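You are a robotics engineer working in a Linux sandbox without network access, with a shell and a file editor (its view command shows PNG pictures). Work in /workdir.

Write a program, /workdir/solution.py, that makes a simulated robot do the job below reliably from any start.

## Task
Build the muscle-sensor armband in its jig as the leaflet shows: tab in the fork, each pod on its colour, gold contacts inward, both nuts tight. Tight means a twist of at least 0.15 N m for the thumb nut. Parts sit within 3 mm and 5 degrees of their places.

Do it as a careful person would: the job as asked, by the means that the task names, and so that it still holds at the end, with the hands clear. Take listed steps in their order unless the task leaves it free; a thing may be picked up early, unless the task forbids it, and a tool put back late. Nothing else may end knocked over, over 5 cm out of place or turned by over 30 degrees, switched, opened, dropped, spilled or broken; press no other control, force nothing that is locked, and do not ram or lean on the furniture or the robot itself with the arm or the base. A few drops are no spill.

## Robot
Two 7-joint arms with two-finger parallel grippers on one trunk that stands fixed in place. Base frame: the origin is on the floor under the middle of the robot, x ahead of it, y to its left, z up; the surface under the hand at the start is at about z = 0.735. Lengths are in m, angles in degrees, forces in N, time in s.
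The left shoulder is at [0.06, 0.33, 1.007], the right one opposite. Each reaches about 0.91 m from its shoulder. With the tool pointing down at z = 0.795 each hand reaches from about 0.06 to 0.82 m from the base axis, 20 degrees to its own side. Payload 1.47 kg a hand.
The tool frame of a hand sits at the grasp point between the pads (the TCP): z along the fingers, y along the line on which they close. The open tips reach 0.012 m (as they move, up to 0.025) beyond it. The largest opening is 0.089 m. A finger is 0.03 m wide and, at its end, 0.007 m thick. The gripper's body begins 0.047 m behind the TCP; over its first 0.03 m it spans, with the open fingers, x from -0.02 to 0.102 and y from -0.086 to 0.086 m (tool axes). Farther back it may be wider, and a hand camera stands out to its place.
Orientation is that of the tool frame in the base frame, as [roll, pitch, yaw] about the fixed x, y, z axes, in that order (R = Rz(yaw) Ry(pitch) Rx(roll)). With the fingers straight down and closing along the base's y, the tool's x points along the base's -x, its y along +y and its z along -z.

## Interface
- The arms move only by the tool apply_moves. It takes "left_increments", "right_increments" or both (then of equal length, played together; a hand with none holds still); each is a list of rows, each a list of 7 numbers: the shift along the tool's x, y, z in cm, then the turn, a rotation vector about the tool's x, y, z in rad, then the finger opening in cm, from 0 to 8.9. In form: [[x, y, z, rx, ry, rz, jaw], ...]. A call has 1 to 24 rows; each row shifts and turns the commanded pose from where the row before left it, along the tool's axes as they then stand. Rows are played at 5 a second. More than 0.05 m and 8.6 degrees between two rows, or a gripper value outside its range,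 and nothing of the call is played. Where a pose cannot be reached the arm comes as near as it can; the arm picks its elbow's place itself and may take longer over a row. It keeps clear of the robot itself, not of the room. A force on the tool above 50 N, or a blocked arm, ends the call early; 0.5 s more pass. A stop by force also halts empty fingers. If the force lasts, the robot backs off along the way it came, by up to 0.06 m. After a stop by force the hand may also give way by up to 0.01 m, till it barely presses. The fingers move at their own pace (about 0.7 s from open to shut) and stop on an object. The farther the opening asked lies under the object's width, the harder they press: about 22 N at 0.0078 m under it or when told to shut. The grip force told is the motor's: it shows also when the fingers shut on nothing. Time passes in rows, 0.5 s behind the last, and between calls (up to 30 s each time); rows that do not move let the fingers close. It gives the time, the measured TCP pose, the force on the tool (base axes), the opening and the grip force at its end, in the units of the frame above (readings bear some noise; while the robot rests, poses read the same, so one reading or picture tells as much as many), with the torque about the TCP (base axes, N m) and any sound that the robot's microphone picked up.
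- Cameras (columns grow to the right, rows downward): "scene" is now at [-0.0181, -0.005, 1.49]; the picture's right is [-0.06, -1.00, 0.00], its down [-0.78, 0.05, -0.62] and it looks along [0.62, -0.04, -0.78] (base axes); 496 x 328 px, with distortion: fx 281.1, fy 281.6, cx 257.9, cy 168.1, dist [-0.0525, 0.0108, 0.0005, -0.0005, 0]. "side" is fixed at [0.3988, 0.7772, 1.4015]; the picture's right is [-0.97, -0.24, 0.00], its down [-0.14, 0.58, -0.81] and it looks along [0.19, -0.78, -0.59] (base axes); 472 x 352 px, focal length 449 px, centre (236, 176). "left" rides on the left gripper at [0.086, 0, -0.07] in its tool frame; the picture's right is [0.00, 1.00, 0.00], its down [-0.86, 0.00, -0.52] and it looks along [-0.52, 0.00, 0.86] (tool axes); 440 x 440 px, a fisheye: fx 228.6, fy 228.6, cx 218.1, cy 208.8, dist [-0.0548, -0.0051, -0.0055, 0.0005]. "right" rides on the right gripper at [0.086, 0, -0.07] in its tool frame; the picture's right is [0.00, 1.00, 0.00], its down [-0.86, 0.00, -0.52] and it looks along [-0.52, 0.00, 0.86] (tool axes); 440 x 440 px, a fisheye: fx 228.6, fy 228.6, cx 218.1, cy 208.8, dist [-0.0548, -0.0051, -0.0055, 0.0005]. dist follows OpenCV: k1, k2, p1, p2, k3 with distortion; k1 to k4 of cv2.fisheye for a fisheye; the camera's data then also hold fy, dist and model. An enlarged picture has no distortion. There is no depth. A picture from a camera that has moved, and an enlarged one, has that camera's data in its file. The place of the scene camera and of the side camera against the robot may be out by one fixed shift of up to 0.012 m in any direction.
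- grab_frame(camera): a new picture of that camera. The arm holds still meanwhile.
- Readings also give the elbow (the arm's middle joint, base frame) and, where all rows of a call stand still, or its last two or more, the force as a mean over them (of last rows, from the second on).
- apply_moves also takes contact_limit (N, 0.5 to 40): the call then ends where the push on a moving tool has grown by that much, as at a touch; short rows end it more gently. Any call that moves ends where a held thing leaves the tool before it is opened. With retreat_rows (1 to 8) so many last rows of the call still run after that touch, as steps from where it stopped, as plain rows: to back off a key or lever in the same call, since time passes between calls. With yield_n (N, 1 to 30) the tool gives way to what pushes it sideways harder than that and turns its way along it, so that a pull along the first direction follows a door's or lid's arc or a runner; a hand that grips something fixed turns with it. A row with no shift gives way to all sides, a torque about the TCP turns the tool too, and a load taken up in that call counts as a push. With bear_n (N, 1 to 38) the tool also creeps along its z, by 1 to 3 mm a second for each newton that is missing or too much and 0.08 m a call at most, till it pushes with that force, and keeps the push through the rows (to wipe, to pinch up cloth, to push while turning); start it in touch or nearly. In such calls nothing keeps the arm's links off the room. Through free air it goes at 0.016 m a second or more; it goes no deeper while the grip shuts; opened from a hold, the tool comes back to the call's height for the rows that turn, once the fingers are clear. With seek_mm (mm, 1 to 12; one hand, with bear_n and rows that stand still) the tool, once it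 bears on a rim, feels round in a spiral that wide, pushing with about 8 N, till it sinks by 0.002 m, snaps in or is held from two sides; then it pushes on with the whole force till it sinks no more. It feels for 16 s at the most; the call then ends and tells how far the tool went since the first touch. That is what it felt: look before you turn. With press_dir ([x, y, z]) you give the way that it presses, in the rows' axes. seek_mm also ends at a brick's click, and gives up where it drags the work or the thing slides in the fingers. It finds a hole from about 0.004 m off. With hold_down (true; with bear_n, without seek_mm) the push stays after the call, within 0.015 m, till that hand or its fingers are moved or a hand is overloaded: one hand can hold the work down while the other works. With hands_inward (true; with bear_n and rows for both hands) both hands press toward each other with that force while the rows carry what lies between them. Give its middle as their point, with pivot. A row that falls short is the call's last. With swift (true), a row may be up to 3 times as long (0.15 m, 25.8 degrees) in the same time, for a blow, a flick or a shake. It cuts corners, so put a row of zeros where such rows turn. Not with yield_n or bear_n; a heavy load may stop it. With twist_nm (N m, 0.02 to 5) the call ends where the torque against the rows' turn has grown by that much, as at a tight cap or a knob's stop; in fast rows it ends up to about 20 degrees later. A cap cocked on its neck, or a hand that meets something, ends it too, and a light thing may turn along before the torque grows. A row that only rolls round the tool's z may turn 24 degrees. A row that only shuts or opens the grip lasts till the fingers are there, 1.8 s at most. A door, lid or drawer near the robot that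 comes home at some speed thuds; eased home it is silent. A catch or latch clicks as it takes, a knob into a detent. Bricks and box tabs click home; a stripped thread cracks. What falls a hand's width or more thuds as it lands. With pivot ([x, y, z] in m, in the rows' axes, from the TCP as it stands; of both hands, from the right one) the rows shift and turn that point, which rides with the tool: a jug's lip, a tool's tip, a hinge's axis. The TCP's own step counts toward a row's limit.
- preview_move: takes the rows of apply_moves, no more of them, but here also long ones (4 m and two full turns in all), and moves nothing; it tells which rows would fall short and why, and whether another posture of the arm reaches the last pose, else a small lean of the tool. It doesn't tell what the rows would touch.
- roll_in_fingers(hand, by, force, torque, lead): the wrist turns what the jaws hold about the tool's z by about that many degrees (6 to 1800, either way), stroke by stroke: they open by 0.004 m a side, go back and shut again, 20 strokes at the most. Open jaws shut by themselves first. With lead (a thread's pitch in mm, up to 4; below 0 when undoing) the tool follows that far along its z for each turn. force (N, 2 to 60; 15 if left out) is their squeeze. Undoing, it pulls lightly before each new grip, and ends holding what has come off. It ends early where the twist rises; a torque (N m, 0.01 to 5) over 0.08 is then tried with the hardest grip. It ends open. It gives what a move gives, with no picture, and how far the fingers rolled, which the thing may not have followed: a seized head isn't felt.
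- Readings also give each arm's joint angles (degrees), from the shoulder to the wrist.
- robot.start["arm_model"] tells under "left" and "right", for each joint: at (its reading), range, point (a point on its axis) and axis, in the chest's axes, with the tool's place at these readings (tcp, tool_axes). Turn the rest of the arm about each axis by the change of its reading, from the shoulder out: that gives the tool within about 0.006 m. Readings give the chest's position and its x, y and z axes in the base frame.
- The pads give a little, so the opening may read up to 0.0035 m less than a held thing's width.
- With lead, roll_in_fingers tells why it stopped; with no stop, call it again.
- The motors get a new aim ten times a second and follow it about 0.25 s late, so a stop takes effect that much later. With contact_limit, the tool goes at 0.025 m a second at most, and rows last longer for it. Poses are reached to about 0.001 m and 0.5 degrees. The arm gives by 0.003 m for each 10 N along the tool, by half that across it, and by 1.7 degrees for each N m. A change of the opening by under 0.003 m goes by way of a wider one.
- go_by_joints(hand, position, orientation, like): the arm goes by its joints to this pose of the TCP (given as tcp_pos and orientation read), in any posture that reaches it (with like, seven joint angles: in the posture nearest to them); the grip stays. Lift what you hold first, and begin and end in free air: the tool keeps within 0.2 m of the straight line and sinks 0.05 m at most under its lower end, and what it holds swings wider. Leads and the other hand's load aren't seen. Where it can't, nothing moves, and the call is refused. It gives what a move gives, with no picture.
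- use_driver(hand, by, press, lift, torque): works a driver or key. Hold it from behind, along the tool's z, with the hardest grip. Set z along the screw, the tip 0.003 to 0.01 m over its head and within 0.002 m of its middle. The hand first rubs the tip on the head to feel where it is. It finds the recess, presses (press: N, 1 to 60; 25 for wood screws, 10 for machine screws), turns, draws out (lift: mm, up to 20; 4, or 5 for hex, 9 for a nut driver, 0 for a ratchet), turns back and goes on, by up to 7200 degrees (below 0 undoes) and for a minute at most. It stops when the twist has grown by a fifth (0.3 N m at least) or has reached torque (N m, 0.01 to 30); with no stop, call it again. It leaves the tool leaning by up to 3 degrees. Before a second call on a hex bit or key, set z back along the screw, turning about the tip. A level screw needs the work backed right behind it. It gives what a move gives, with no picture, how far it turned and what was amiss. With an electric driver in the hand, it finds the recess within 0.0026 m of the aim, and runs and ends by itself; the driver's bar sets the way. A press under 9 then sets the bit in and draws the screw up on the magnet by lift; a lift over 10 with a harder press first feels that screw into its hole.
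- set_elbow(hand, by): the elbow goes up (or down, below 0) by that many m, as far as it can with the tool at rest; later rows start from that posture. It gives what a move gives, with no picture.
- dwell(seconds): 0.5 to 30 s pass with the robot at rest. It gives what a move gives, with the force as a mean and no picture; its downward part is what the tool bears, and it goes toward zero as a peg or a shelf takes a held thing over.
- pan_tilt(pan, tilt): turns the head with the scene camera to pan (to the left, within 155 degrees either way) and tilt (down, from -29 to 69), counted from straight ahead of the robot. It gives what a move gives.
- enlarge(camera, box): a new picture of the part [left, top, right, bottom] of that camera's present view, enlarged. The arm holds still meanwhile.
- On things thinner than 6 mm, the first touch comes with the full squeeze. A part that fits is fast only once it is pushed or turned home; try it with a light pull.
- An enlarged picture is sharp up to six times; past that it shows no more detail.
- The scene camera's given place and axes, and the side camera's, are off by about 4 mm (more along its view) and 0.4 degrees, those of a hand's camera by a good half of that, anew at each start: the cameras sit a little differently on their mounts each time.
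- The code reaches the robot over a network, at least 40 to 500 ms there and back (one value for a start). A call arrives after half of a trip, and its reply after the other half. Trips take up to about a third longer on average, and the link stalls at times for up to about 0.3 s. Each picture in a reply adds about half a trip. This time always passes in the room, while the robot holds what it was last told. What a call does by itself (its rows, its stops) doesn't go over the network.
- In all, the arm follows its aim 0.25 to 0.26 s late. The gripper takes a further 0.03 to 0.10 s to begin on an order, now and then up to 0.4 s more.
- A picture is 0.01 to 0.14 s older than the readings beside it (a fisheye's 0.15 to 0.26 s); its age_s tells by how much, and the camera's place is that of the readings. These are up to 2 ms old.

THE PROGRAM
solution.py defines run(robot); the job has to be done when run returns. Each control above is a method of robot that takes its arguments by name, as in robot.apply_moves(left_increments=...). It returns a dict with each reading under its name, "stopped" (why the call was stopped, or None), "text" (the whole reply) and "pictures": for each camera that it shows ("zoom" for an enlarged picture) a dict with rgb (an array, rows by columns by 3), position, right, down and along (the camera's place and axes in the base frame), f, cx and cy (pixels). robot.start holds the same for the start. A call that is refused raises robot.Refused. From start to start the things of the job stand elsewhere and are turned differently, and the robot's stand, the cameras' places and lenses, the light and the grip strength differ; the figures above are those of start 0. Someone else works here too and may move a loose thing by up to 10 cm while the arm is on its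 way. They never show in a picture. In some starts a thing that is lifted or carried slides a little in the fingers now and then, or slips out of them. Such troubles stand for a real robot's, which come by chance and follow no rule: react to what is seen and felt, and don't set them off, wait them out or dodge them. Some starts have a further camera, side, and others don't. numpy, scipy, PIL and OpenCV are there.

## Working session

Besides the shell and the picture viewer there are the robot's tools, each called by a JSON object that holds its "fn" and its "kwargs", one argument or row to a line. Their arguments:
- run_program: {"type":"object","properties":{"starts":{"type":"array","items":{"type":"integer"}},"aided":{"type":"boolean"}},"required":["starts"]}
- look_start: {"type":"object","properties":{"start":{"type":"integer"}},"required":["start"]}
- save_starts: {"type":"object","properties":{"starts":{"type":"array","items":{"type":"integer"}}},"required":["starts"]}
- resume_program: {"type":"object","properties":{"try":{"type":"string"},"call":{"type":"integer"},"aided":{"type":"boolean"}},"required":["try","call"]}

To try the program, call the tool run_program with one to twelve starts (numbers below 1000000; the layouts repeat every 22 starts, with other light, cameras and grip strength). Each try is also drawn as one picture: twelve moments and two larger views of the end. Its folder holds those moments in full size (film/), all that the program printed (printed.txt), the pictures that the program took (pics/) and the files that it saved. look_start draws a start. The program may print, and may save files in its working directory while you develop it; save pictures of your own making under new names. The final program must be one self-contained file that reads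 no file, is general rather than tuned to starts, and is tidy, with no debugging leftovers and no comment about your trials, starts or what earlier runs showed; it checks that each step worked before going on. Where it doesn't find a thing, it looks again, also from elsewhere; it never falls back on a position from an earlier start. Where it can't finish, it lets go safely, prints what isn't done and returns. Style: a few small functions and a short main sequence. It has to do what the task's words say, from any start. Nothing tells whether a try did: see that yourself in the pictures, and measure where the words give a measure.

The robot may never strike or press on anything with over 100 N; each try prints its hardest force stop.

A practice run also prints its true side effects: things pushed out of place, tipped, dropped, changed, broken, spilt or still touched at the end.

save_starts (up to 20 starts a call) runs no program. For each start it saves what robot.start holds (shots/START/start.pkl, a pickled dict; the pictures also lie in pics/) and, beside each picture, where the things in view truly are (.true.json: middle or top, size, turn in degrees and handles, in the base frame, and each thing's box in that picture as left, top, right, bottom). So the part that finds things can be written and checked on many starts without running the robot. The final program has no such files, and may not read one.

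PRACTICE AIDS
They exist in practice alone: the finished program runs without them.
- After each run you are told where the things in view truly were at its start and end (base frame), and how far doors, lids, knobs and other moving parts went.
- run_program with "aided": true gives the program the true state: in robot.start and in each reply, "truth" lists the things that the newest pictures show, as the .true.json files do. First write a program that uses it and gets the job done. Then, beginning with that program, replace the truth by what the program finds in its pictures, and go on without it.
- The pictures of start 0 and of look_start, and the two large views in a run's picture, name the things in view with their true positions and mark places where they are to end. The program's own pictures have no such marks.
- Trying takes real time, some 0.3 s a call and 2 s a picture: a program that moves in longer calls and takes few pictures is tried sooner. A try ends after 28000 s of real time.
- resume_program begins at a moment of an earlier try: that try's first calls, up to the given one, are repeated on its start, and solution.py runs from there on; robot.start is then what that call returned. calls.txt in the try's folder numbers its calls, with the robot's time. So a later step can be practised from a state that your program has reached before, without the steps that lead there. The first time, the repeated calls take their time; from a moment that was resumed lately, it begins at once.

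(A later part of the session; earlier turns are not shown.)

View /workdir/runs/007_start0/o051_survey.jpg

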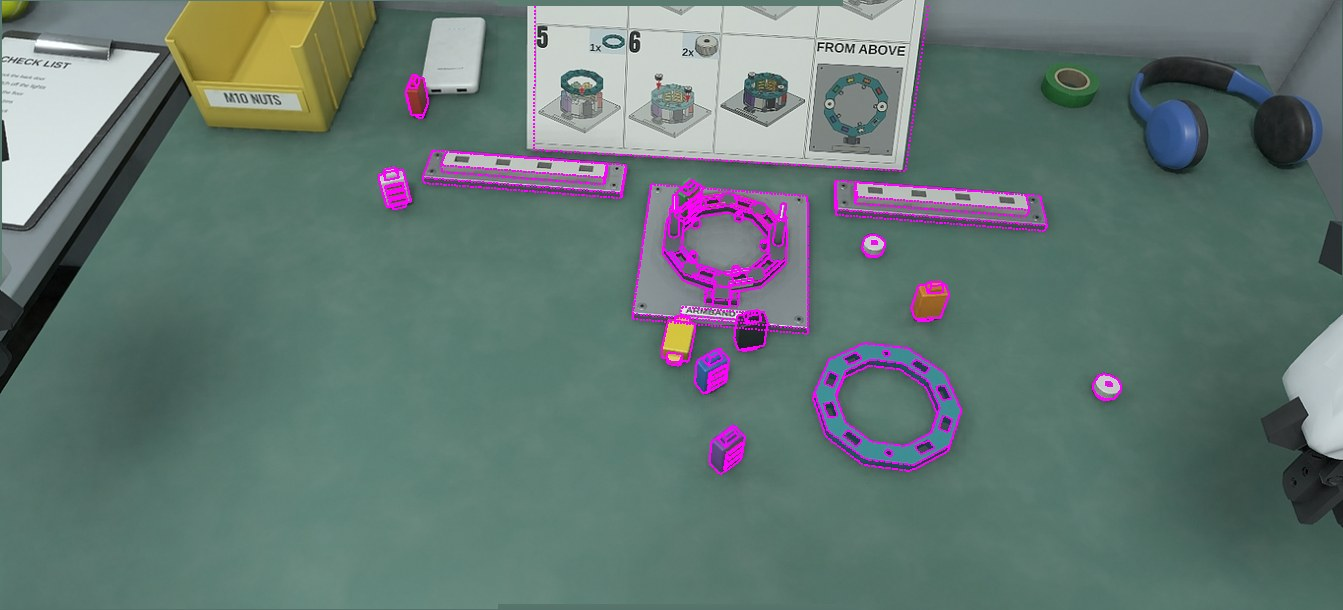

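```bash
cd /workdir && ls && cat build.sh && cat src/a_geometry.py src/b_vision.py
```

```text
__pycache__
build.sh
dev
pics
runs
shots
solution.py
src
start0
tools
v
#!/bin/bash
# build.sh [dev [extra.py]]
cd /workdir; cat src/*.py > solution.py
if [ "$1" = dev ]; then cat dev/hook.py >> solution.py; [ -n "$2" ] && cat $2 >> solution.py; fi
python3 -m pyflakes solution.py 2>/dev/null | grep -v "redefinition of unused '_'"; python3 -m py_compile solution.py; wc -l solution.py
"""Builds the muscle-sensor armband in its jig.

The parts are found by fitting their shapes to camera pictures. Each is then picked, measured in
the fingers, set in its place and looked at again. Poses are 4 x 4 matrices in the base frame.
"""
import itertools
from collections import namedtuple

import cv2
import numpy as np
from numpy.lib.stride_tricks import sliding_window_view
from scipy.spatial import cKDTree
from scipy.spatial.transform import Rotation

X, Y, Z = np.eye(3)
DOWN = np.diag([-1.0, 1, -1])
TABLE = 0.735
PLATE = 0.008
# The pods in the leaflet's order, each with the angle of its slot in the ring.
SLOTS = dict(green=144, yellow=108, orange=72, red=36, black=324, white=288, purple=252, blue=216)
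PITCH_CIRCLE = 53
# log(red / green), log(blue / green) and log(brightness), each less the table's: in shade and in sheen.
COLOURS = dict(
    table=[(0, 0, -0.4), (0.03, 0, 0.15)], green=[(-0.45, -0.45, -0.35), (-0.17, -0.27, 0.15)],
    yellow=[(0.42, -1.15, 0.1), (0.38, -0.6, 0.55)], orange=[(0.85, -0.82, -0.05), (0.68, -0.38, 0.4)],
    red=[(1.25, -0.03, -0.3), (0.93, 0.05, 0.15)], black=[(0.21, 0.11, -1.1), (0.25, 0.12, -0.45)],
    white=[(0.27, 0.07, 0.35), (0.28, 0.08, 0.85)], purple=[(0.62, 0.78, -0.2), (0.52, 0.58, 0.25)],
    blue=[(-0.3, 0.6, -0.25), (-0.08, 0.48, 0.15)], teal=[(-0.6, 0.14, -0.6), (-0.45, 0.13, 0.15)],
    gold=[(0.35, -0.35, -0.45), (0.42, -0.45, 0.1)], steel=[(0.27, 0.11, 0.05), (0.27, 0.11, 0.45)],
    slate=[(0.22, 0.12, -0.6), (0.26, 0.14, 0.07)])


# ---------------------------------------------------------------- poses

def unit(v):
    return v / (np.linalg.norm(v, axis=-1, keepdims=True) + 1e-12)


def turn(vector):
    return cv2.Rodrigues(np.asarray(vector, float))[0]


def about(axis, degrees):
    return turn(axis * np.radians(degrees))


def rotvec(R):
    return Rotation.from_matrix(R).as_rotvec()


def angle(a, b):
    return np.degrees(np.arccos(np.clip(unit(a) @ unit(b), -1, 1)))


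def pose(p=(0, 0, 0), R=np.eye(3)):
    T = np.eye(4)
    T[:3, :3], T[:3, 3] = R, p
    return T


def carry(T, points):
    return points @ T[:3, :3].T + T[:3, 3]


def turned(T, R, pivot):
    return pose(pivot - R @ pivot, R) @ T


inv = np.linalg.inv


# ---------------------------------------------------------------- shapes (given in mm, kept in m)

def rect(width, depth, z, x=0, y=0, radius=0):
    corners = np.array([[1, -1, 0], [1, 1, 0], [-1, 1, 0], [-1, -1, 0]])
    points = corners * [width / 2 - radius, depth / 2 - radius, 0] + [x, y, z]
    if radius:
        a = np.radians(np.arange(16) // 4 * 90 + np.arange(16) % 4 * 30 - 90)
        points = np.repeat(points, 4, 0) + radius * np.c_[np.cos(a), np.sin(a), 0 * a]
    return points


def disc(radius, z, x=0, y=0, sides=20):
    a = (np.arange(sides) + 0.5) * 2 * np.pi / sides
    return np.c_[x + radius * np.cos(a), y + radius * np.sin(a), z + 0 * a]


def hidden(points, eye, solids):
    """Which points one of the convex solids (rows of plane normal and offset) hides from the eye."""
    out = np.zeros(len(points), bool)
    for planes in solids:
        a = points @ planes[:, :3].T - planes[:, 3] + 1e-4
        b = eye @ planes[:, :3].T - planes[:, 3] + 1e-4
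        t = a / np.where(a == b, 1e-12, a - b)
        out |= np.where(a > b, t, 0).max(1) < np.where(a > b, 1, t).min(1)
    return out


def placed(solids, T):
    return [np.c_[s[:, :3] @ T[:3, :3].T, s[:, 3] + s[:, :3] @ T[:3, :3].T @ T[:3, 3]] for s in solids]


class Shape:
    """Points along a thing's edges, coloured spots on its faces, and the solids that it fills."""

    def __init__(self, colour, pitch=1.5):
        self.colour, self.pitch = colour, pitch
        self.edges, self.spots, self.solids = [], [], []

    def edge(self, a, b, normal, other):
        n = max(1, round(np.linalg.norm(b - a) / self.pitch))
        for t in (np.arange(n) + 0.5) / n:
            self.edges.append(np.r_[(a + t * (b - a)) / 1000, (b - a) / n / 1000, normal, other])

    def paint(self, quad, colour, normal=Z):
        a, b, c, d = quad
        m, n = (round(np.linalg.norm(side) / self.pitch / 2.5 + 0.2) for side in (b - a, d - a))
        for s, t in itertools.product((np.arange(m) + 0.5) / max(m, 1), (np.arange(n) + 0.5) / max(n, 1)):
            p = (1 - t) * (a + s * (b - a)) + t * (d + s * (c - d))
            self.spots.append(np.r_[p / 1000, normal, list(COLOURS).index(colour)])

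    def mark(self, outline, colour=None):
        for a, b in zip(outline, np.roll(outline, -1, 0)):
            self.edge(a, b, Z, Z)
        if colour:
            self.paint(outline, colour)

    def loft(self, levels, colour=None, edges=True, solid=True):
        """A body through outlines at rising heights; clockwise outlines make a hole."""
        V = np.array(levels, float)
        W = np.roll(V, -1, 1)
        N = unit(np.cross(W[:-1] - V[:-1] + W[1:] - V[1:], V[1:] - V[:-1]))
        M = np.concatenate([0 * N[:1] - Z, N, 0 * N[:1] + Z])
        for i, k in np.ndindex(V.shape[:2]) if edges else ():
            self.edge(V[i, k], W[i, k], M[i, k], M[i + 1, k])
            if i < len(N):
                self.edge(V[i, k], V[i + 1, k], N[i, k - 1], N[i, k])
                if colour:
                    self.paint([V[i, k], W[i, k], W[i + 1, k], V[i + 1, k]], colour, N[i, k])
        if solid:
            normals = np.r_[N.reshape(-1, 3), [-Z, Z]]
            anchors = np.r_[V[:-1].reshape(-1, 3), V[[0, -1], 0]] / 1000
            self.solids.append(np.c_[normals, (normals * anchors).sum(1)])

    def finish(self):
        self.edges, self.spots = np.array(self.edges), np.array(self.spots)
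        self.cloud = np.r_[self.edges[:, :3], self.spots[:, :3]]
        self.middle = np.array([0, 0, self.cloud[:, 2].max() / 2])
        self.radius = np.linalg.norm(self.cloud - self.middle, axis=1).max()
        return self

    def seen(self, eye):
        """The edge points and the spots that show from the eye; edges inside the outline count less."""
        E, S = self.edges, self.spots
        a, b = (((eye - E[:, :3]) * E[:, k:k + 3]).sum(1) > 0 for k in (6, 9))
        bend = (E[:, 6:9] * E[:, 9:12]).sum(1)
        E = E[(a != b) | (a & b & ((bend < 0.6) | (bend > 0.9999)))]
        E[hidden(E[:, :3], self.middle + 9 * (self.middle - eye), self.solids), 3:6] *= 0.45
        S = S[(unit(eye - S[:, :3]) * S[:, 3:6]).sum(1) > 0.2]
        return [rows[~hidden(rows[:, :3], eye, self.solids)] for rows in (E, S)]


def pod_shape(colour):
    """A sensor pod standing on its foot tenon, the gold contacts toward -y."""
    s, r = Shape(colour), 1.9
    rounding = [(r * np.sin(a) + 0.01, r - r * np.cos(a)) for a in np.radians([0, 30, 60, 90])]
    levels = [(c, 9.3 + h) for c, h in rounding] + [(c, 45.3 - h) for c, h in rounding[::-1]]
    s.loft([rect(26 - 2 * (r - c), 15 - 2 * (r - c), z, radius=c) for c, z in levels], colour, solid=False)
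    s.loft([rect(24.8, 13.8, z) for z in (9.9, 44.7)], edges=False)
    s.paint(rect(22, 11, 45.3), colour)
    s.loft([rect(10.4, 4.6, 0), rect(13.8, 8, 2.6), rect(13.8, 8, 9.8)], colour)
    s.loft([rect(13.8, 8, 45.3), rect(13.8, 8, 49), rect(10.4, 4.6, 54)], colour)
    for z in (17.3, 27.3, 37.3):
        s.loft([rect(18, 1.8, z + h, y=-8.4) for h in (-2.9, 2.9)], 'gold')
    return s.finish()


def band_shape(colour):
    """The ten-sided band that both rings are made of."""
    s = Shape(colour, 2)
    outer, inner = ([disc(r / np.cos(np.pi / 10), z, sides=10) for z in (0, 10)] for r in (62, 44))
    s.loft(outer, solid=False)
    s.loft([level[::-1] for level in inner], colour, solid=False)
    for k in range(10):
        s.loft([[o[k - 1], o[k], i[k], i[k - 1]] for o, i in zip(outer, inner)], edges=False)
        s.paint(rect(16, 6, 10, x=56) @ about(Z, 36 * k + 18).T, colour)
    for a in SLOTS.values():
        s.mark(rect(8.5, 14.6, 10, x=PITCH_CIRCLE) @ about(Z, a).T)
    return s


def pod_ring_shape():
    """The pod ring with its studs along x and its tab toward -y."""
    s = band_shape('slate')
    for (colour, a), x in itertools.product(SLOTS.items(), (46.15, 59.35)):
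        s.mark(rect(4.1, 24, 10.2, x=x) @ about(Z, a).T, colour)
    s.loft([rect(16, 17, z, y=-72.5) for z in (0, 10)])
    for x in (-PITCH_CIRCLE, PITCH_CIRCLE):
        s.loft([disc(5, z, x, sides=12) for z in (10, 46.5)])
        s.loft([disc(r, z, x, sides=10) for r, z in ((2.45, 46.5), (2.45, 64.5), (1.45, 65.5))])
    return s.finish()


def top_ring_shape():
    s = band_shape('teal')
    for x in (-PITCH_CIRCLE, PITCH_CIRCLE):
        s.mark(disc(3.1, 10, x, sides=12))
    return s.finish()


def nut_shape():
    s = Shape('white', 1)
    s.loft([disc(8, 0), disc(8, 5)])
    s.loft([disc(10.9, 5), disc(10.9, 13.4), disc(10.3, 14)], 'white')
    s.mark(disc(2.7, 14))
    for a in range(0, 360, 60):
        s.paint(rect(4, 4, 14, x=7) @ about(Z, a).T, 'white')
    return s.finish()


def jig_shape():
    """The jig's plate with its pins, its fork toward -y and its label, and the two racks beside it."""
    s = Shape('steel', 3)
    s.loft([rect(169, 179.2, z, y=-10) for z in (0, 8)])
    s.paint(rect(160, 160, 8, y=-4), 'steel')
    s.mark(rect(76, 10, 8.2, y=-91.2), 'white')
    for a in range(0, 360, 72):
        x, y, _ = about(Z, a) @ X * 39.6
        s.loft([disc(4, 8, x, y, 12), disc(4, 15.1, x, y, 12), disc(1.85, 18, x, y, 12)])
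    for side in (-1, 1):
        s.loft([rect(7.75 - c, 11.7 - c, z, 12.35 * side, -73.5) for c, z in ((0, 8), (0, 14.9), (2.4, 18.3))])
        s.loft([rect(219, 44.2, z, 225 * side, 85) for z in (0, 8)])
        s.loft([rect(179.5, 22, z, 225 * side, 85) for z in (8, 18.3)])
        s.paint(rect(176, 20, 18.3, 225 * side, 85), 'white')
    return s.finish()


def leaflet_shape():
    """The leaflet's board, leaning back toward +y from its foot."""
    s = Shape('white', 4)
    s.loft([rect(418, 4, 0, y=2), rect(418, 4, 265, y=145)], 'white')
    return s.finish()


# ---------------------------------------------------------------- seeing

def sample(image, uv):
    uv = uv.astype('f4')
    return cv2.remap(image, uv[..., 0], uv[..., 1], cv2.INTER_LINEAR, borderMode=cv2.BORDER_REPLICATE)


def tints(rgb):
    rgb = rgb.astype('f4') + 10
    return np.log(np.stack([rgb[..., 0] / rgb[..., 1], rgb[..., 2] / rgb[..., 1], rgb.mean(-1)], -1))


def likeness(tint):
    """How well each pixel fits each of the COLOURS: 1 for the one that it fits best."""
    weights = np.float32([6, 6, 2.5])
    known, tint = np.float32(list(COLOURS.values())) * weights, tint * weights
    cost = np.minimum(*((known[:, k] ** 2).sum(1) - 2 * tint @ known[:, k].T for k in (0, 1)))
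    return np.exp((cost.min(-1, keepdims=True) - cost) / 2)


class View:
    """A picture without distortion; its camera's mount corrects the pose that the robot told."""

    def __init__(self, camera, told, f, centre, rgb, table=None):
        self.camera, self.told, self.f, self.centre, self.rgb = camera, told, f, np.array(centre), rgb
        self.tone = np.sqrt(rgb.astype('f4') + 8)
        if table is None:
            tint = tints(rgb[::4, ::4]).reshape(-1, 3)
            near = tint[np.abs(tint[:, :2] - [-0.25, -0.13]).max(1) < 0.15]
            table = np.median(near, 0) if len(near) > len(tint) / 10 else [-0.25, -0.13, np.median(tint[:, 2]) - 0.2]
        self.table = np.float32(table)

    @property
    def pose(self):
        return self.told @ self.camera.mount

    def project(self, points):
        d = carry(inv(self.pose), points)
        return self.centre + self.f * d[..., :2] / np.maximum(d[..., 2:], 1e-3)

    def scale(self, point):
        """Pixels to the metre at this point."""
        return self.f / carry(inv(self.pose), point)[2]

    def holds(self, uv, border=2):
        return ((uv > border) & (uv < np.array(self.rgb.shape[1::-1]) - 1 - border)).all(-1)

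    def crop(self, point, radius, scale):
        k, half = min(1, scale / self.scale(point)), int(radius * min(scale, self.scale(point))) + 4
        shift = half - k * self.project(point)
        size = int(2 * half / k) + 9
        corner = np.round(self.project(point)) - size // 2
        rgb = cv2.getRectSubPix(self.rgb, (size | 1, size | 1), tuple(corner + size // 2))
        rgb = cv2.GaussianBlur(rgb, (0, 0), 0.45 / k) if k < 0.8 else rgb
        rgb = cv2.warpAffine(rgb, np.c_[k * np.eye(2), shift + k * corner], (2 * half + 1, 2 * half + 1))
        return View(self.camera, self.told, k * self.f, k * self.centre + shift, rgb, self.table)

    def colours(self, uv):
        return likeness(tints(sample(self.rgb, uv)) - self.table)

    def outline(self, shape, T, blockers=()):
        """What should show of a shape: edge points with their pixel places, normals and lengths
        (mm), and spots with their pixel places, colours and weights."""
        eye = self.pose[:3, 3]
        E, S = shape.seen(carry(inv(T), eye))
        P, Q = carry(T, E[:, :3]), carry(T, S[:, :3])
        uv, st = self.project(P), self.project(Q)
        along = self.project(P + E[:, 3:6] @ T[:3, :3].T) - uv
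        length = np.linalg.norm(along, axis=1) * 1000 / self.scale(T[:3, 3])
        area = shape.pitch ** 2 * (unit(eye - Q) * (S[:, 3:6] @ T[:3, :3].T)).sum(1)
        i, k = self.holds(uv) & ~hidden(P, eye, blockers), self.holds(st) & ~hidden(Q, eye, blockers)
        return (E[i, :3], uv[i], unit(along[i])[:, ::-1] * [1, -1], length[i]), (st[k], S[k, 6].astype(int), area[k])

    def nearest_edges(self, uv, normal, reach):
        """How far along each normal the picture has an edge, and how clear it is (0 to 1)."""
        blur, k = max(0.7, reach / 5), np.arange(-reach - 2, reach + 3)
        line, side = uv[:, None] + k[:, None] * normal[:, None], normal[:, None, ::-1] * [1, -1]
        tone = cv2.GaussianBlur(self.tone, (0, 0), blur)
        profile = sum(sample(tone, line + a * side) for a in (-blur, 0, blur)) / 3
        g = np.linalg.norm(profile[:, 2:] - profile[:, :-2], axis=2) * max(blur, 1.2)
        a, b, c, k = g[:, :-2], g[:, 1:-1], g[:, 2:], k[2:-2]
        peak = np.where((b >= a) & (b > c), b, 0)
        best = np.arange(len(uv)), (np.sqrt(peak) * np.exp(-(k / reach) ** 2)).argmax(1)
        fine = np.clip(0.5 * (a - c)[best] / np.minimum((a - 2 * b + c)[best], -1e-6), -1, 1)
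        return k[best[1]] + fine, np.clip(peak[best] / 0.5, 0, 1)


def slide(view, shape, guesses, radius):
    """Slides each guessed pose level over the picture to where edges and colours agree best."""
    middle = carry(guesses[0], shape.middle)
    view = view.crop(middle, 1.5 * shape.radius + radius, np.clip(34 / shape.radius, 700, 2000))
    tone, n = cv2.GaussianBlur(view.tone, (0, 0), 0.7), int(radius * view.scale(middle)) + 1
    gv, gu = np.gradient(tone, axis=(0, 1))
    edges = np.array([np.linalg.norm(gu * np.cos(a) + gv * np.sin(a), axis=2) for a in np.arange(8) * np.pi / 8])
    edges = np.clip((edges - 0.8 * np.roll(edges, 4, 0)) / 0.35, 0, 1)
    edges = [(e + cv2.dilate(e, np.ones((3, 3)))) / 2 for e in edges]
    maps = np.r_[edges, likeness(tints(view.rgb) - view.table).transpose(2, 0, 1)].astype('f4') - 0.4
    windows = sliding_window_view(np.pad(maps, ((0, 0), (n, n), (n, n))), (2 * n + 1, 2 * n + 1), (1, 2))
    found = []
    for T in guesses:
        (_, uv, normal, length), (st, colour, area) = view.outline(shape, T)
        way = np.round(np.arctan2(normal[:, 1], normal[:, 0]) * 8 / np.pi).astype(int) % 8
        u, v = np.round(np.r_[uv, st]).astype(int).T
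        merit = np.tensordot(np.float32(np.r_[length, area]), windows[np.r_[way, 8 + colour], v, u], 1)
        p = carry(T, shape.middle)
        pixel = view.project(p) + np.unravel_index(merit.argmax(), merit.shape)[::-1] - n
        ray, eye = view.pose[:3, :3] @ np.r_[pixel - view.centre, view.f], view.pose[:3, 3]
        found.append((merit.max(), pose(eye + ray * (p - eye)[2] / ray[2] - p) @ T))
    return [T for _, T in sorted(found, key=lambda f: -f[0])]


def fit(views, shape, T, slack, blockers=(), mount_slack=(1e-9, 1e-9), reaches=(2.5, 1.5, 0.8, 0.5)):
    """Brings the shape's edges onto those of the pictures. slack tells how far the pose may be off:
    level (m), upward (m), tilt and turn (degrees). mount_slack lets the camera's mount move too."""
    slack = np.r_[slack[0], slack[:2], np.radians([slack[2], *slack[2:]]),
                  [mount_slack[0]] * 3, [np.radians(mount_slack[1])] * 3]
    moved, camera = np.zeros(12), views[0].camera
    for reach in reaches:
        middle, rows = carry(T, shape.middle), []
        for view in views:
            (points, uv, normal, length), _ = view.outline(shape, T, blockers)
            if len(uv):
                scale, eye, P = view.scale(middle), view.pose, carry(T, points)
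                pixels = max(2, round(reach * scale / 1000))
                off, clear = view.nearest_edges(uv, normal, pixels)
                d = carry(inv(eye), P)
                g = view.f * np.c_[normal, -(normal * d[:, :2]).sum(1) / d[:, 2]] / d[:, 2:]
                w = g @ eye[:3, :3].T
                rows.append(np.c_[w, np.cross(P - middle, w), -g, -np.cross(d, g), off,
                                  clear * length / 2, np.full(len(uv), pixels / 3)])
        if not rows:
            break
        rows, step = np.concatenate(rows), np.zeros(12)
        J, (off, weight, width) = rows[:, :12] * slack, rows[:, 12:].T
        for _ in range(6):
            w = weight / (1 + ((J @ step - off) / width) ** 2) ** 2
            step = np.linalg.solve(J.T @ (J * w[:, None]) + np.eye(12), J.T @ (w * off) - moved)
        moved += step
        step *= slack
        T = pose(step[:3]) @ turned(T, turn(step[3:6]), middle)
        camera.mount = camera.mount @ pose(step[6:9], turn(step[9:]))
    return T


def judge(view, shape, T, blockers=()):
    """How well a pose explains the picture: a sum to compare poses by, and a grade from 0 to 1."""
    (_, uv, normal, length), (st, colour, area) = view.outline(shape, T, blockers)
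    if len(uv) <= len(view.outline(shape, T)[0][1]) / 3 or not len(st):
        return -np.inf, 0
    width = max(1.2, view.scale(T[:3, 3]) * 0.0004)
    off, clear = view.nearest_edges(uv, normal, round(2 * width))
    edge = clear * np.exp(-(off / width) ** 2)
    tint = view.colours(st[None])[0, np.arange(len(st)), colour]
    own = area * (colour == list(COLOURS).index(shape.colour)) + 1e-9
    grade = np.average(edge, weights=length) * np.average(tint, weights=own) ** 0.5
    return length @ (edge - 0.5) + area @ (tint - 0.4), grade


def locate(view, shape, guesses, radius, slack, blockers=(), tries=4):
    """The pose near one of the guesses that explains the picture best, with its merit and grade."""
    poses = [fit([view], shape, T, slack, blockers) for T in slide(view, shape, guesses, radius)[:tries]]
    return max(((T, *judge(view, shape, T, blockers)) for T in poses), key=lambda found: found[1])


def stitch(camera, pictures):
    """One view from enlarged pictures that a camera took from one place."""
    first = pictures[0]
    f, boxes = first['f'], []
    for p in pictures:
        boxes.append((np.array([[0, 0], p['rgb'].shape[1::-1]]) - [p['cx'], p['cy']]) * f / p['f'])
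    low = np.min(boxes, (0, 1))
    size = np.round(np.max(boxes, (0, 1)) - low).astype(int)
    rgb, filled = np.zeros((*size[::-1], 3), 'f4'), np.zeros(size[::-1], bool)
    for p, box in zip(pictures, boxes):
        M = np.c_[np.eye(2) * f / p['f'], box[0] - low]
        tile = cv2.warpAffine(np.float32(p['rgb']) + 1, M, size, borderMode=cv2.BORDER_REPLICATE)
        inside = cv2.warpAffine(np.ones(p['rgb'].shape[:2], 'u1'), M, size, flags=cv2.INTER_NEAREST) > 0
        gain = np.median(rgb[inside & filled] / tile[inside & filled]) if (inside & filled).any() else 1
        rgb[~filled] = gain * tile[~filled]
        filled |= inside
    return View(camera, picture_pose(first), f, -low, rgb - 1)


def picture_pose(picture):
    axes = np.array([picture['right'], picture['down'], picture['along']]).T
    return pose(picture['position'], Rotation.from_matrix(axes).as_matrix())


def table_map(view, colour, height=0):
    """A grid over the table, and how much of the colour the view shows at each of its points."""
    grid = np.stack(np.meshgrid(np.arange(0.25, 1, 0.004), np.arange(-0.55, 0.7, 0.004), TABLE + height), -1)[:, :, 0]
    uv = view.project(grid)
    return grid, view.colours(uv)[..., list(COLOURS).index(colour)] * view.holds(uv)


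def likely_places(view, shape):
    """The places where the shape's colour gathers in a patch or band of its size, best first."""
    grid, colour = table_map(view, shape.colour, shape.spots[:, 2].mean())
    own = shape.spots[shape.spots[:, 6] == list(COLOURS).index(shape.colour)]
    low, high = np.percentile(np.linalg.norm(own[:, :2], axis=1), (0, 90)) / 0.004
    r = np.hypot(*np.mgrid[-32:33, -32:33])
    inside, outside = (r > low - 2) & (r < high), (r > high + 2) & (r < high + 6) | (r < low - 4)
    heat = cv2.filter2D(colour, -1, inside / inside.sum() - 0.8 * outside / outside.sum())
    for _ in range(40):
        if heat.max() < 0.22:
            return
        place = grid.reshape(-1, 3)[heat.argmax()]
        heat[np.abs(grid - place).max(2) < max(0.022, shape.radius / 2)] = 0
        yield place


def resting(shape, place, floor, rests, yaws):
    """The poses in which a shape may rest with its middle over a place."""
    poses = []
    for rest, yaw in itertools.product(rests, yaws):
        R = about(Z, yaw) @ rest
        poses.append(pose([*(place - R @ shape.middle)[:2], floor - (shape.cloud @ R[2]).min()], R))
    return poses
```

```bash
cd /workdir && cat src/c_robot.py src/d_cell.py
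```

```text
# ---------------------------------------------------------------- the robot

class Trouble(Exception):
    """A step did not work out."""


class Link:
    """Calls the robot's controls and keeps its newest readings."""

    def __init__(self, robot):
        self.robot, self.now = robot, dict(robot.start)

    def __call__(self, control, **arguments):
        try:
            reply = getattr(self.robot, control)(**arguments)
        except self.robot.Refused as refusal:
            raise Trouble(f'{control} was refused: {refusal}')
        self.now.update(reply)
        return reply


class Camera:
    def __init__(self, link, name):
        self.link, self.name, self.mount = link, name, np.eye(4)
        self.lens = link.robot.start['pictures'][name]

    def look(self, told, points, tiles=(1, 1)):
        """An enlarged view of the points, from the pose that the camera is told to have."""
        lens, tiles = self.lens, np.array(tiles)
        K = np.array([[lens['f'], 0, lens['cx']], [0, lens['fy'], lens['cy']], [0, 0, 1]])
        model, size = cv2.fisheye if lens['model'] == 'fisheye' else cv2, np.array(lens['rgb'].shape[1::-1])
        ahead = np.maximum(carry(inv(told @ self.mount), points), [-9, -9, 0.02])
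        uv = model.projectPoints(ahead[:, None], np.zeros(3), np.zeros(3), K, lens['dist'])[0][:, 0]
        low, high = np.clip([uv.min(0), uv.max(0)], 0.05 * size, 0.95 * size)
        pitch = (high - low) / (tiles + 0.15)
        half = size * np.clip((1.15 * pitch / size).max(), 1 / 6, 0.9) / 2
        middles = [np.clip(low + (np.add(k, 0.575)) * pitch, half, size - 1 - half) for k in np.ndindex(*tiles)]
        boxes = [np.r_[m - half, m + half].round().astype(int).tolist() for m in middles]
        return stitch(self, [self.link('enlarge', camera=self.name, box=b)['pictures']['zoom'] for b in boxes])


def hand_boxes(gap):
    """The gripper as boxes in the tool frame, each with its x, y and z range: fingers first, camera last."""
    g, boxes = gap * 500, []
    for a, b, *z in ((0, 7, 13, 25), (0, 14, -15, 13), (-4, 18, -25, -15), (-4, 33, -35, -25), (-4, 55, -47, -35)):
        boxes += [(-15.5, 15.5, g + a, g + b, *z), (-15.5, 15.5, -g - b, -g - a, *z)]
    boxes += [(-22, 32, -65, 65, -78, -47), (-60, 60, -65, 65, -300, -78), (32, 102, -25, 25, -110, -52)]
    return np.reshape(boxes, (-1, 3, 2)) / 1000


def clearance(boxes, T, cloud):
    """How far boxes at the pose T stay from a cloud of points, up to 2 cm; below 0 they overlap."""
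    points = carry(inv(T), cloud)
    points = points[((points > boxes[..., 0].min(0) - 0.02) & (points < boxes[..., 1].max(0) + 0.02)).all(1)]
    return (np.abs(points[:, None] - boxes.mean(2)) - np.diff(boxes)[..., 0] / 2).max(2).min(initial=0.02)


def lowest(boxes, T):
    return T[2, 3] + (boxes * T[2, :3, None]).min(2).sum(1).min()


def raised(T, height):
    return pose(height * Z) @ T


def distance(A, B):
    """How far apart two poses are, in mm and in degrees."""
    return 1000 * np.linalg.norm(A[:3, 3] - B[:3, 3]), np.degrees(np.linalg.norm(rotvec(A[:3, :3] @ B[:3, :3].T)))


class Arm:
    def __init__(self, link, name):
        self.link, self.name, self.side = link, name, 1 if name == 'left' else -1
        model, chest = link.now['arm_model'][name], pose(link.now['chest position'], np.array(link.now['chest axes']).T)
        self.at, self.limits = np.radians(model['at']), np.radians(model['range'])
        self.points, self.axes = carry(chest, np.array(model['point'])), unit(np.array(model['axis']) @ chest[:3, :3].T)
        self.tool, self.shoulder = chest @ pose(model['tcp'], np.array(model['tool_axes']).T), self.points[0]
        self.camera, self.jaw = Camera(link, name), 0.089
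        self.eye = inv(self.pose) @ picture_pose(self.camera.lens)
        self.home = pose([0.27, 0.06 + 0.39 * self.side, 1.02], about(X, 180))

    def read(self, reading):
        return self.link.now[f'{self.name}_{reading}']

    @property
    def pose(self):
        return pose(self.read('tcp_pos'), Rotation.from_euler('xyz', self.read('orientation'), degrees=True).as_matrix())

    def look(self, points, tiles=(1, 1)):
        return self.camera.look(self.pose @ self.eye, points, tiles)

    def solids(self):
        """The fingers and the gripper's body, which may hide things from a camera."""
        normals = np.r_[-np.eye(3), np.eye(3)]
        boxes = hand_boxes(self.read('finger_gap'))[:-2]
        return placed([np.c_[normals, np.r_[-box[:, 0], box[:, 1]]] for box in boxes], self.pose)

    def forward(self, q):
        """The tool's pose at these joint angles, and how each joint moves it."""
        T, points, axes = np.eye(4), [], []
        for axis, point, change in zip(self.axes, self.points, q - self.at):
            points.append(carry(T, point))
            axes.append(T[:3, :3] @ axis)
            T = T @ turned(np.eye(4), turn(axis * change), point)
        T = T @ self.tool
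        return T, np.c_[np.cross(axes, T[:3, 3] - np.array(points)), 0.3 * np.array(axes)].T

    def spare(self, T):
        """How much farther the arm could stretch at this pose of the tool."""
        wrist = carry(inv(T), self.shoulder) + 0.247 * Z
        return 0.646 - np.hypot(np.hypot(*wrist[:2]) - 0.076, wrist[2])

    def within_reach(self, T):
        while self.spare(T) < 0 and np.linalg.norm((T[:3, 3] - self.shoulder)[:2]) > 0.3:
            T = pose(unit(self.shoulder - T[:3, 3]) * [0.002, 0.002, 0]) @ T
        return T

    def posture(self, T):
        """Joint angles for a pose, with the elbow up and no joint near its end, or None."""
        out = T[:3, 3] - 0.2 * T[:3, 2] - self.shoulder
        q, free = np.r_[-self.side * np.arctan2(out[1], out[0]), np.radians([25, 0, 95, 0, 60, 0])], [0, 1, 3, 4, 5, 6]
        R = self.forward(q)[0][:3, :3].T @ T[:3, :3]
        q[6] = -self.side * np.arctan2(R[1, 0] - R[0, 1], R[0, 0] + R[1, 1])
        for _ in range(40):
            now, J = self.forward(q)
            J, miss = J[:, free], np.r_[(T - now)[:3, 3], 0.3 * rotvec(T[:3, :3] @ now[:3, :3].T)]
            if np.linalg.norm(miss) < 5e-4:
                q = (q + np.pi) % (2 * np.pi) - np.pi
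                return q if np.all(np.abs(q - self.limits.mean(1)) < np.diff(self.limits)[:, 0] / 2 - 0.1) else None
            step = J.T @ np.linalg.solve(J @ J.T + (1e-6 + 0.02 * miss @ miss) * np.eye(6), miss)
            q[free] += step * min(1, 0.5 / np.abs(step).max())
        return None

    def move(self, *path, step=0.045, **options):
        """Moves the tool straight from pose to pose. Tells whether nothing stopped it."""
        rows, last = [], self.pose
        for T in path:
            shift, spin = (inv(last) @ T)[:3, 3], rotvec(last[:3, :3].T @ T[:3, :3])
            n = int(max(np.linalg.norm(shift) / step, np.linalg.norm(spin) / 0.14)) + 1
            rows += [np.r_[turn(-spin * k / n) @ shift * 100 / n, spin / n, self.jaw * 100].tolist() for k in range(n)]
            last = T
        return not any(self.link('apply_moves', **{f'{self.name}_increments': rows[k:k + 24]}, **options)['stopped']
                       for k in range(0, len(rows), 24))

    def set_jaw(self, opening):
        self.jaw = float(np.clip(opening, 0, 0.089))
        self.move(self.pose)

    def jump(self, T):
        """Goes to a pose by the joints, which also sets the elbow upright again."""
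        q = self.posture(T)
        if q is None:
            raise Trouble(f'the {self.name} arm has no posture for its next pose')
        self.link('go_by_joints', hand=self.name, position=T[:3, 3].tolist(), like=np.degrees(q).tolist(),
                  orientation=Rotation.from_matrix(T[:3, :3]).as_euler('xyz', degrees=True).tolist())

    def travel(self, T, cloud, load=()):
        """Goes through the air to a pose, on a bow that keeps hand and load clear of the cloud."""
        start, q0, q1 = self.pose, np.radians(self.read('joint angles')), self.posture(T)
        if q1 is None:
            raise Trouble(f'the {self.name} arm has no posture for its next pose')
        boxes = np.array([*hand_boxes(max(self.jaw, self.read('finger_gap'))), *load])
        count = int(max(distance(start, T)[0] / 35, np.abs(q1 - q0).max() / 0.11)) + 1
        room = min(0.015, clearance(boxes, start, cloud), clearance(boxes, T, cloud)) - 0.002
        for bow in (0, 0.02, 0.05, 0.1, 0.15):
            path = [self.within_reach(pose(start[:3, 3] + t * (T - start)[:3, 3] + bow * np.sin(np.pi * t) * (Z / 2 - X),
                                           self.forward(q0 + t * (q1 - q0))[0][:3, :3])) for t in np.arange(1, count) / count]
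            if all(clearance(boxes, P, cloud) > room for P in path):
                break
        if not self.move(*path, T):
            raise Trouble(f'the {self.name} arm was stopped on its way')
        if max(distance(self.pose, T)) > 4:
            self.jump(T)


# ---------------------------------------------------------------- the parts and where they are

UPRIGHT = [np.eye(3)]
LYING = [about(X, 90) @ about(Z, a) for a in (0, 90, 180, 270)]
ON_FLOOR, FREE = (0.02, 1e-4, 0.01, 10), (0.01, 0.003, 2, 10)
SURE, FAIR = 0.72, 0.45
Grip = namedtuple('Grip', 'pose width cost')
Goal = namedtuple('Goal', 'pose cost entry lean')


def pod_grips():
    """Across the pod's thickness or width, from above or aslant, with more or less of the pads on it."""
    holds = (11, 0), (11, 4), (11, -4), (0, 7), (0, -7)
    for yaw, tilt, (depth, aside) in itertools.product(range(0, 360, 90), range(-60, 61, 15), holds):
        R = about(Z, yaw) @ DOWN @ about(Y, tilt)
        yield Grip(pose(([0, -0.9, 36] + R @ [aside, 0, depth - 25]) / 1000, R),
                   0.026 if yaw % 180 else 0.0168, abs(aside) / 3 + (depth == 0))


def rim_grips(radius, width, yaws, tips):
    """Across a ring's band or a nut, the finger tips so high over its underside."""
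    for yaw, flip, tilt in itertools.product(yaws, (90, 270), range(-30, 31, 15)):
        R = about(Z, yaw + flip) @ DOWN @ about(Y, tilt)
        T = pose(about(Z, yaw) @ X * radius - R @ [-0.008 * np.sign(R[2, 0].round(3)), 0, 0.025], R)
        yield Grip(raised(T, tips - lowest(hand_boxes(width), T)), width, abs(tilt) / 5)


class Thing:
    """A shape with its pose as far as known, and the grade of the picture that gave it."""

    def __init__(self, name, shape, grips=(), seats=(), entry=0, lean=1, yaws=(0,), rests=UPRIGHT):
        self.name, self.shape, self.grips, self.seats = name, shape, list(grips), seats
        self.entry, self.lean, self.yaws, self.rests = entry, lean, yaws, rests
        self.pose, self.grade, self.done, self.not_at = None, 0, False, []

    @property
    def middle(self):
        return carry(self.pose, self.shape.middle)

    @property
    def cloud(self):
        return carry(self.pose, self.shape.cloud)

    def surroundings(self, margin):
        return self.middle + (self.shape.radius + margin) * np.r_[np.eye(3), -np.eye(3)]

    def lose(self):
        self.pose, self.grade, self.done = None, 0, False


def armband():
    """The parts in the leaflet's order. Their seats are given from the pod ring's place."""
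    def seat(a, z, yaw):
        return pose(about(Z, a) @ X * PITCH_CIRCLE / 1000 + z * Z, about(Z, yaw))
    return [
        Thing('pod ring', pod_ring_shape(), rim_grips(0.053, 0.0185, SLOTS.values(), 0.0025), [np.eye(4)], 0.014,
              yaws=range(0, 360, 6)),
        *(Thing(f'{colour} pod', pod_shape(colour), pod_grips(), [seat(a, 0.0007, a - 90)], 0.013, 9,
                range(0, 360, 15), UPRIGHT + LYING) for colour, a in SLOTS.items()),
        Thing('top ring', top_ring_shape(), rim_grips(0.053, 0.0185, SLOTS.values(), 0.0025),
              [pose(0.0465 * Z, about(Z, a)) for a in (0, 180)], 0.023, yaws=range(0, 180, 6)),
        *(Thing(f'{which} nut', nut_shape(), rim_grips(0, 0.0218, range(0, 180, 30), 0.004),
                [seat(a, 0.0565, yaw) for yaw in range(0, 360, 30)], 0.013) for which, a in (('first', 0), ('second', 180)))]


class Cell:
    """The robot, and what it knows of the things on the table."""

    def __init__(self, robot):
        self.link = Link(robot)
        self.arms, self.head = [Arm(self.link, name) for name in ('left', 'right')], Camera(self.link, 'scene')
        self.jig, self.leaflet, self.parts = Thing('jig', jig_shape()), Thing('leaflet', leaflet_shape()), armband()
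        self.ring, self.floor, self.head_pose, self.overview = self.parts[0], TABLE, None, None

    def known(self, but=None):
        return [t for t in (self.jig, self.leaflet, *self.parts) if t.pose is not None and t is not but]

    def cloud(self, but=None):
        return np.concatenate([np.zeros((0, 3)), *(t.cloud for t in self.known(but))])

    def blockers(self, but=None):
        return [s for t in self.known(but) for s in placed(t.shape.solids, t.pose)] + \
            [s for arm in self.arms for s in arm.solids()]

    def park(self, arm):
        if max(distance(arm.pose, arm.home)) > 15:
            arm.travel(arm.home, self.cloud())

    def go(self, arm, T):
        """Takes an empty hand to a pose, the other one out of its way."""
        self.park(self.arms[arm is self.arms[0]])
        arm.travel(T, self.cloud())

    def look_over_table(self):
        for arm in self.arms:
            self.park(arm)
        corners = np.array([[0.33, 0.6, TABLE], [0.33, -0.5, TABLE], [1, 0.1, TABLE + 0.05]])
        self.overview = self.head.look(self.head_pose, corners, (3, 2))
        return self.overview

    def search(self, view, part):
        """Looks all over a view for a part and keeps the best place for it."""
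        eye, blockers = view.pose[:3, 3], self.blockers(part)
        for place in likely_places(view, part.shape):
            if part.grade > SURE:
                break
            on_plate = np.abs(carry(inv(self.jig.pose), place)[:2] + [0, 0.01]).max() < 0.087
            if self.may_be_at(part, place) and not hidden(place[None], eye, blockers)[0]:
                guesses = resting(part.shape, place, self.floor + PLATE * on_plate, part.rests, part.yaws)
                T, _, grade = locate(view, part.shape, guesses, 0.025, ON_FLOOR, blockers, 3)
                middle = carry(T, part.shape.middle)
                fixtures = [s for t in (self.jig, self.leaflet) for s in placed(t.shape.solids, t.pose)]
                if grade > max(part.grade, 0.3) and self.may_be_at(part, middle) and not hidden(middle[None], eye, fixtures)[0]:
                    part.pose, part.grade = T, grade

    def may_be_at(self, part, place):
        taken = [t.middle for t in self.known(part) if t.grade > SURE and t.shape.radius < 0.04 > part.shape.radius]
        return min(np.linalg.norm((place - arm.shoulder)[:2]) for arm in self.arms) < 0.92 and \
            all(np.linalg.norm((place - p)[:2]) > 0.014 for p in taken + part.not_at)

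    def survey(self):
        """Sees whether the loose parts are still where they were, and seeks those that are not."""
        view = self.look_over_table()
        loose = sorted((p for p in self.parts if not p.done), key=lambda p: ('pod' in p.name[4:], p.shape.colour == 'white'))
        for part in loose:
            if part.pose is not None and locate(view, part.shape, [part.pose], 0.003, ON_FLOOR, self.blockers(part))[2] < 0.35:
                part.lose()
        for part in loose:
            if part.pose is None:
                self.search(view, part)

    def inspect(self, arm, part):
        """Finds the part's exact pose with the hand's camera."""
        view, guesses = arm.look(part.surroundings(0.012)), [part.pose]
        for floor in (self.floor, self.floor + PLATE):
            guesses += resting(part.shape, part.middle, floor, part.rests, part.yaws)
        T, _, grade = locate(view, part.shape, guesses, 0.02, FREE, self.blockers(part), 6)
        if grade < FAIR:
            part.not_at.append(part.middle)
            part.lose()
            raise Trouble(f'the {part.name} is not where it seemed to be')
        part.pose, part.grade, part.not_at = T, 1, []

    def find_jig(self):
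        view, shape = self.look_over_table(), self.jig.shape
        for place in itertools.islice(likely_places(view, shape), 4):
            guesses = [pose([*place[:2], TABLE + h], about(Z, a)) for h in (-0.016, 0, 0.016) for a in range(-110, -69, 2)]
            seen, _, grade = locate(view, shape, guesses, 0.06, (0.02, 0.02, 0.4, 5), tries=2)
            if grade > FAIR:
                eye, ray = view.pose[:3, 3], (seen - view.pose)[:3, 3]
                return seen, pose(eye + ray * (TABLE - eye[2]) / ray[2], about(Z, np.degrees(np.arctan2(seen[1, 0], seen[0, 0]))))
        raise Trouble('the jig is not to be seen')

    def find_leaflet(self):
        behind = self.jig.pose @ pose(0.16 * Y)
        view = self.head.look(self.head_pose, carry(behind, 1.3 * self.leaflet.shape.cloud - 0.05 * Y))
        guesses = [behind @ pose(R=about(Z, a)) for a in range(-10, 11, 2)]
        self.leaflet.pose = locate(view, self.leaflet.shape, guesses, 0.08, (0.02, 1e-4, 0.2, 5), tries=2)[0]

    def poses_to_look_from(self, arm, point, range_):
        """Poses of a hand, all round a point, from which its camera looks at that point."""
        cloud, out = self.cloud(), unit(np.cross(point - arm.shoulder, Z))
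        for yaw, lean in itertools.product(range(0, 360, 30), (0, 15, 30, 45)):
            R = about(out, lean) @ about(Z, yaw) @ DOWN
            T = pose(point - R @ carry(arm.eye, range_ * Z), R)
            if arm.spare(T) > 0.01 and lowest(hand_boxes(0.089), T) > self.floor + 0.095 \
                    and clearance(hand_boxes(0.089), T, cloud) > 0.019 and arm.posture(T) is not None:
                yield T

    def calibrate(self, arm, count, slack):
        """Fits the jig's pose and the mount of a hand's camera to views from several sides."""
        jig, views, used = self.jig, [], []
        poses = list(self.poses_to_look_from(arm, jig.middle, 0.27))
        for _ in range(min(count, len(poses))):
            used.append(max(poses, key=lambda T: min((distance(T, U)[1] for U in used), default=0) - angle(T[:3, 2], -Z)))
            self.go(arm, used[-1])
            views.append(arm.look(carry(jig.pose, rect(200, 200, 8, y=-10) / 1000)))
        blockers = self.blockers(jig)[:-24]
        seen = [locate(view, jig.shape, [jig.pose], 0.03, (0.02, 0.004, 0.3, 2), blockers)[0] for view in views]
        if views:
            start = pose(np.mean(seen, 0)[:3, 3] * (1 - Z) + jig.pose[2, 3] * Z, jig.pose[:3, :3]) if slack[0] > 0.001 else jig.pose
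            jig.pose = fit(views, jig.shape, start, slack, blockers, (0.003, 0.4), (6, 4, 3, 2, 1.5, 1, 0.8, 0.5, 0.5))
        if not views or min(judge(view, jig.shape, jig.pose, blockers)[1] for view in views) < FAIR:
            raise Trouble(f'the {arm.name} camera does not show the jig as it should')

    def set_up(self):
        """Finds the jig and the leaflet, and brings the three cameras into line on the jig."""
        for arm in self.arms:
            arm.jump(arm.home)
        self.link('pan_tilt', pan=6, tilt=49)
        self.head_pose = picture_pose(self.link('grab_frame', camera='scene')['pictures']['scene'])
        seen, self.jig.pose = self.find_jig()
        self.head.mount = inv(self.head_pose) @ self.jig.pose @ inv(seen) @ self.head_pose
        self.find_leaflet()
        rough, leaflet = self.jig.pose, inv(self.jig.pose) @ self.leaflet.pose
        near, far = sorted(self.arms, key=lambda arm: np.linalg.norm(arm.shoulder - self.jig.middle))
        self.calibrate(near, 4, (0.02, 0.0005, 0.02, 2))
        self.calibrate(far, 2, (1e-5, 1e-5, 0.001, 0.001))
        self.head.mount = inv(self.head_pose) @ self.jig.pose @ inv(seen) @ self.head_pose
        self.leaflet.pose, self.floor = self.jig.pose @ leaflet, self.jig.pose[2, 3]
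```

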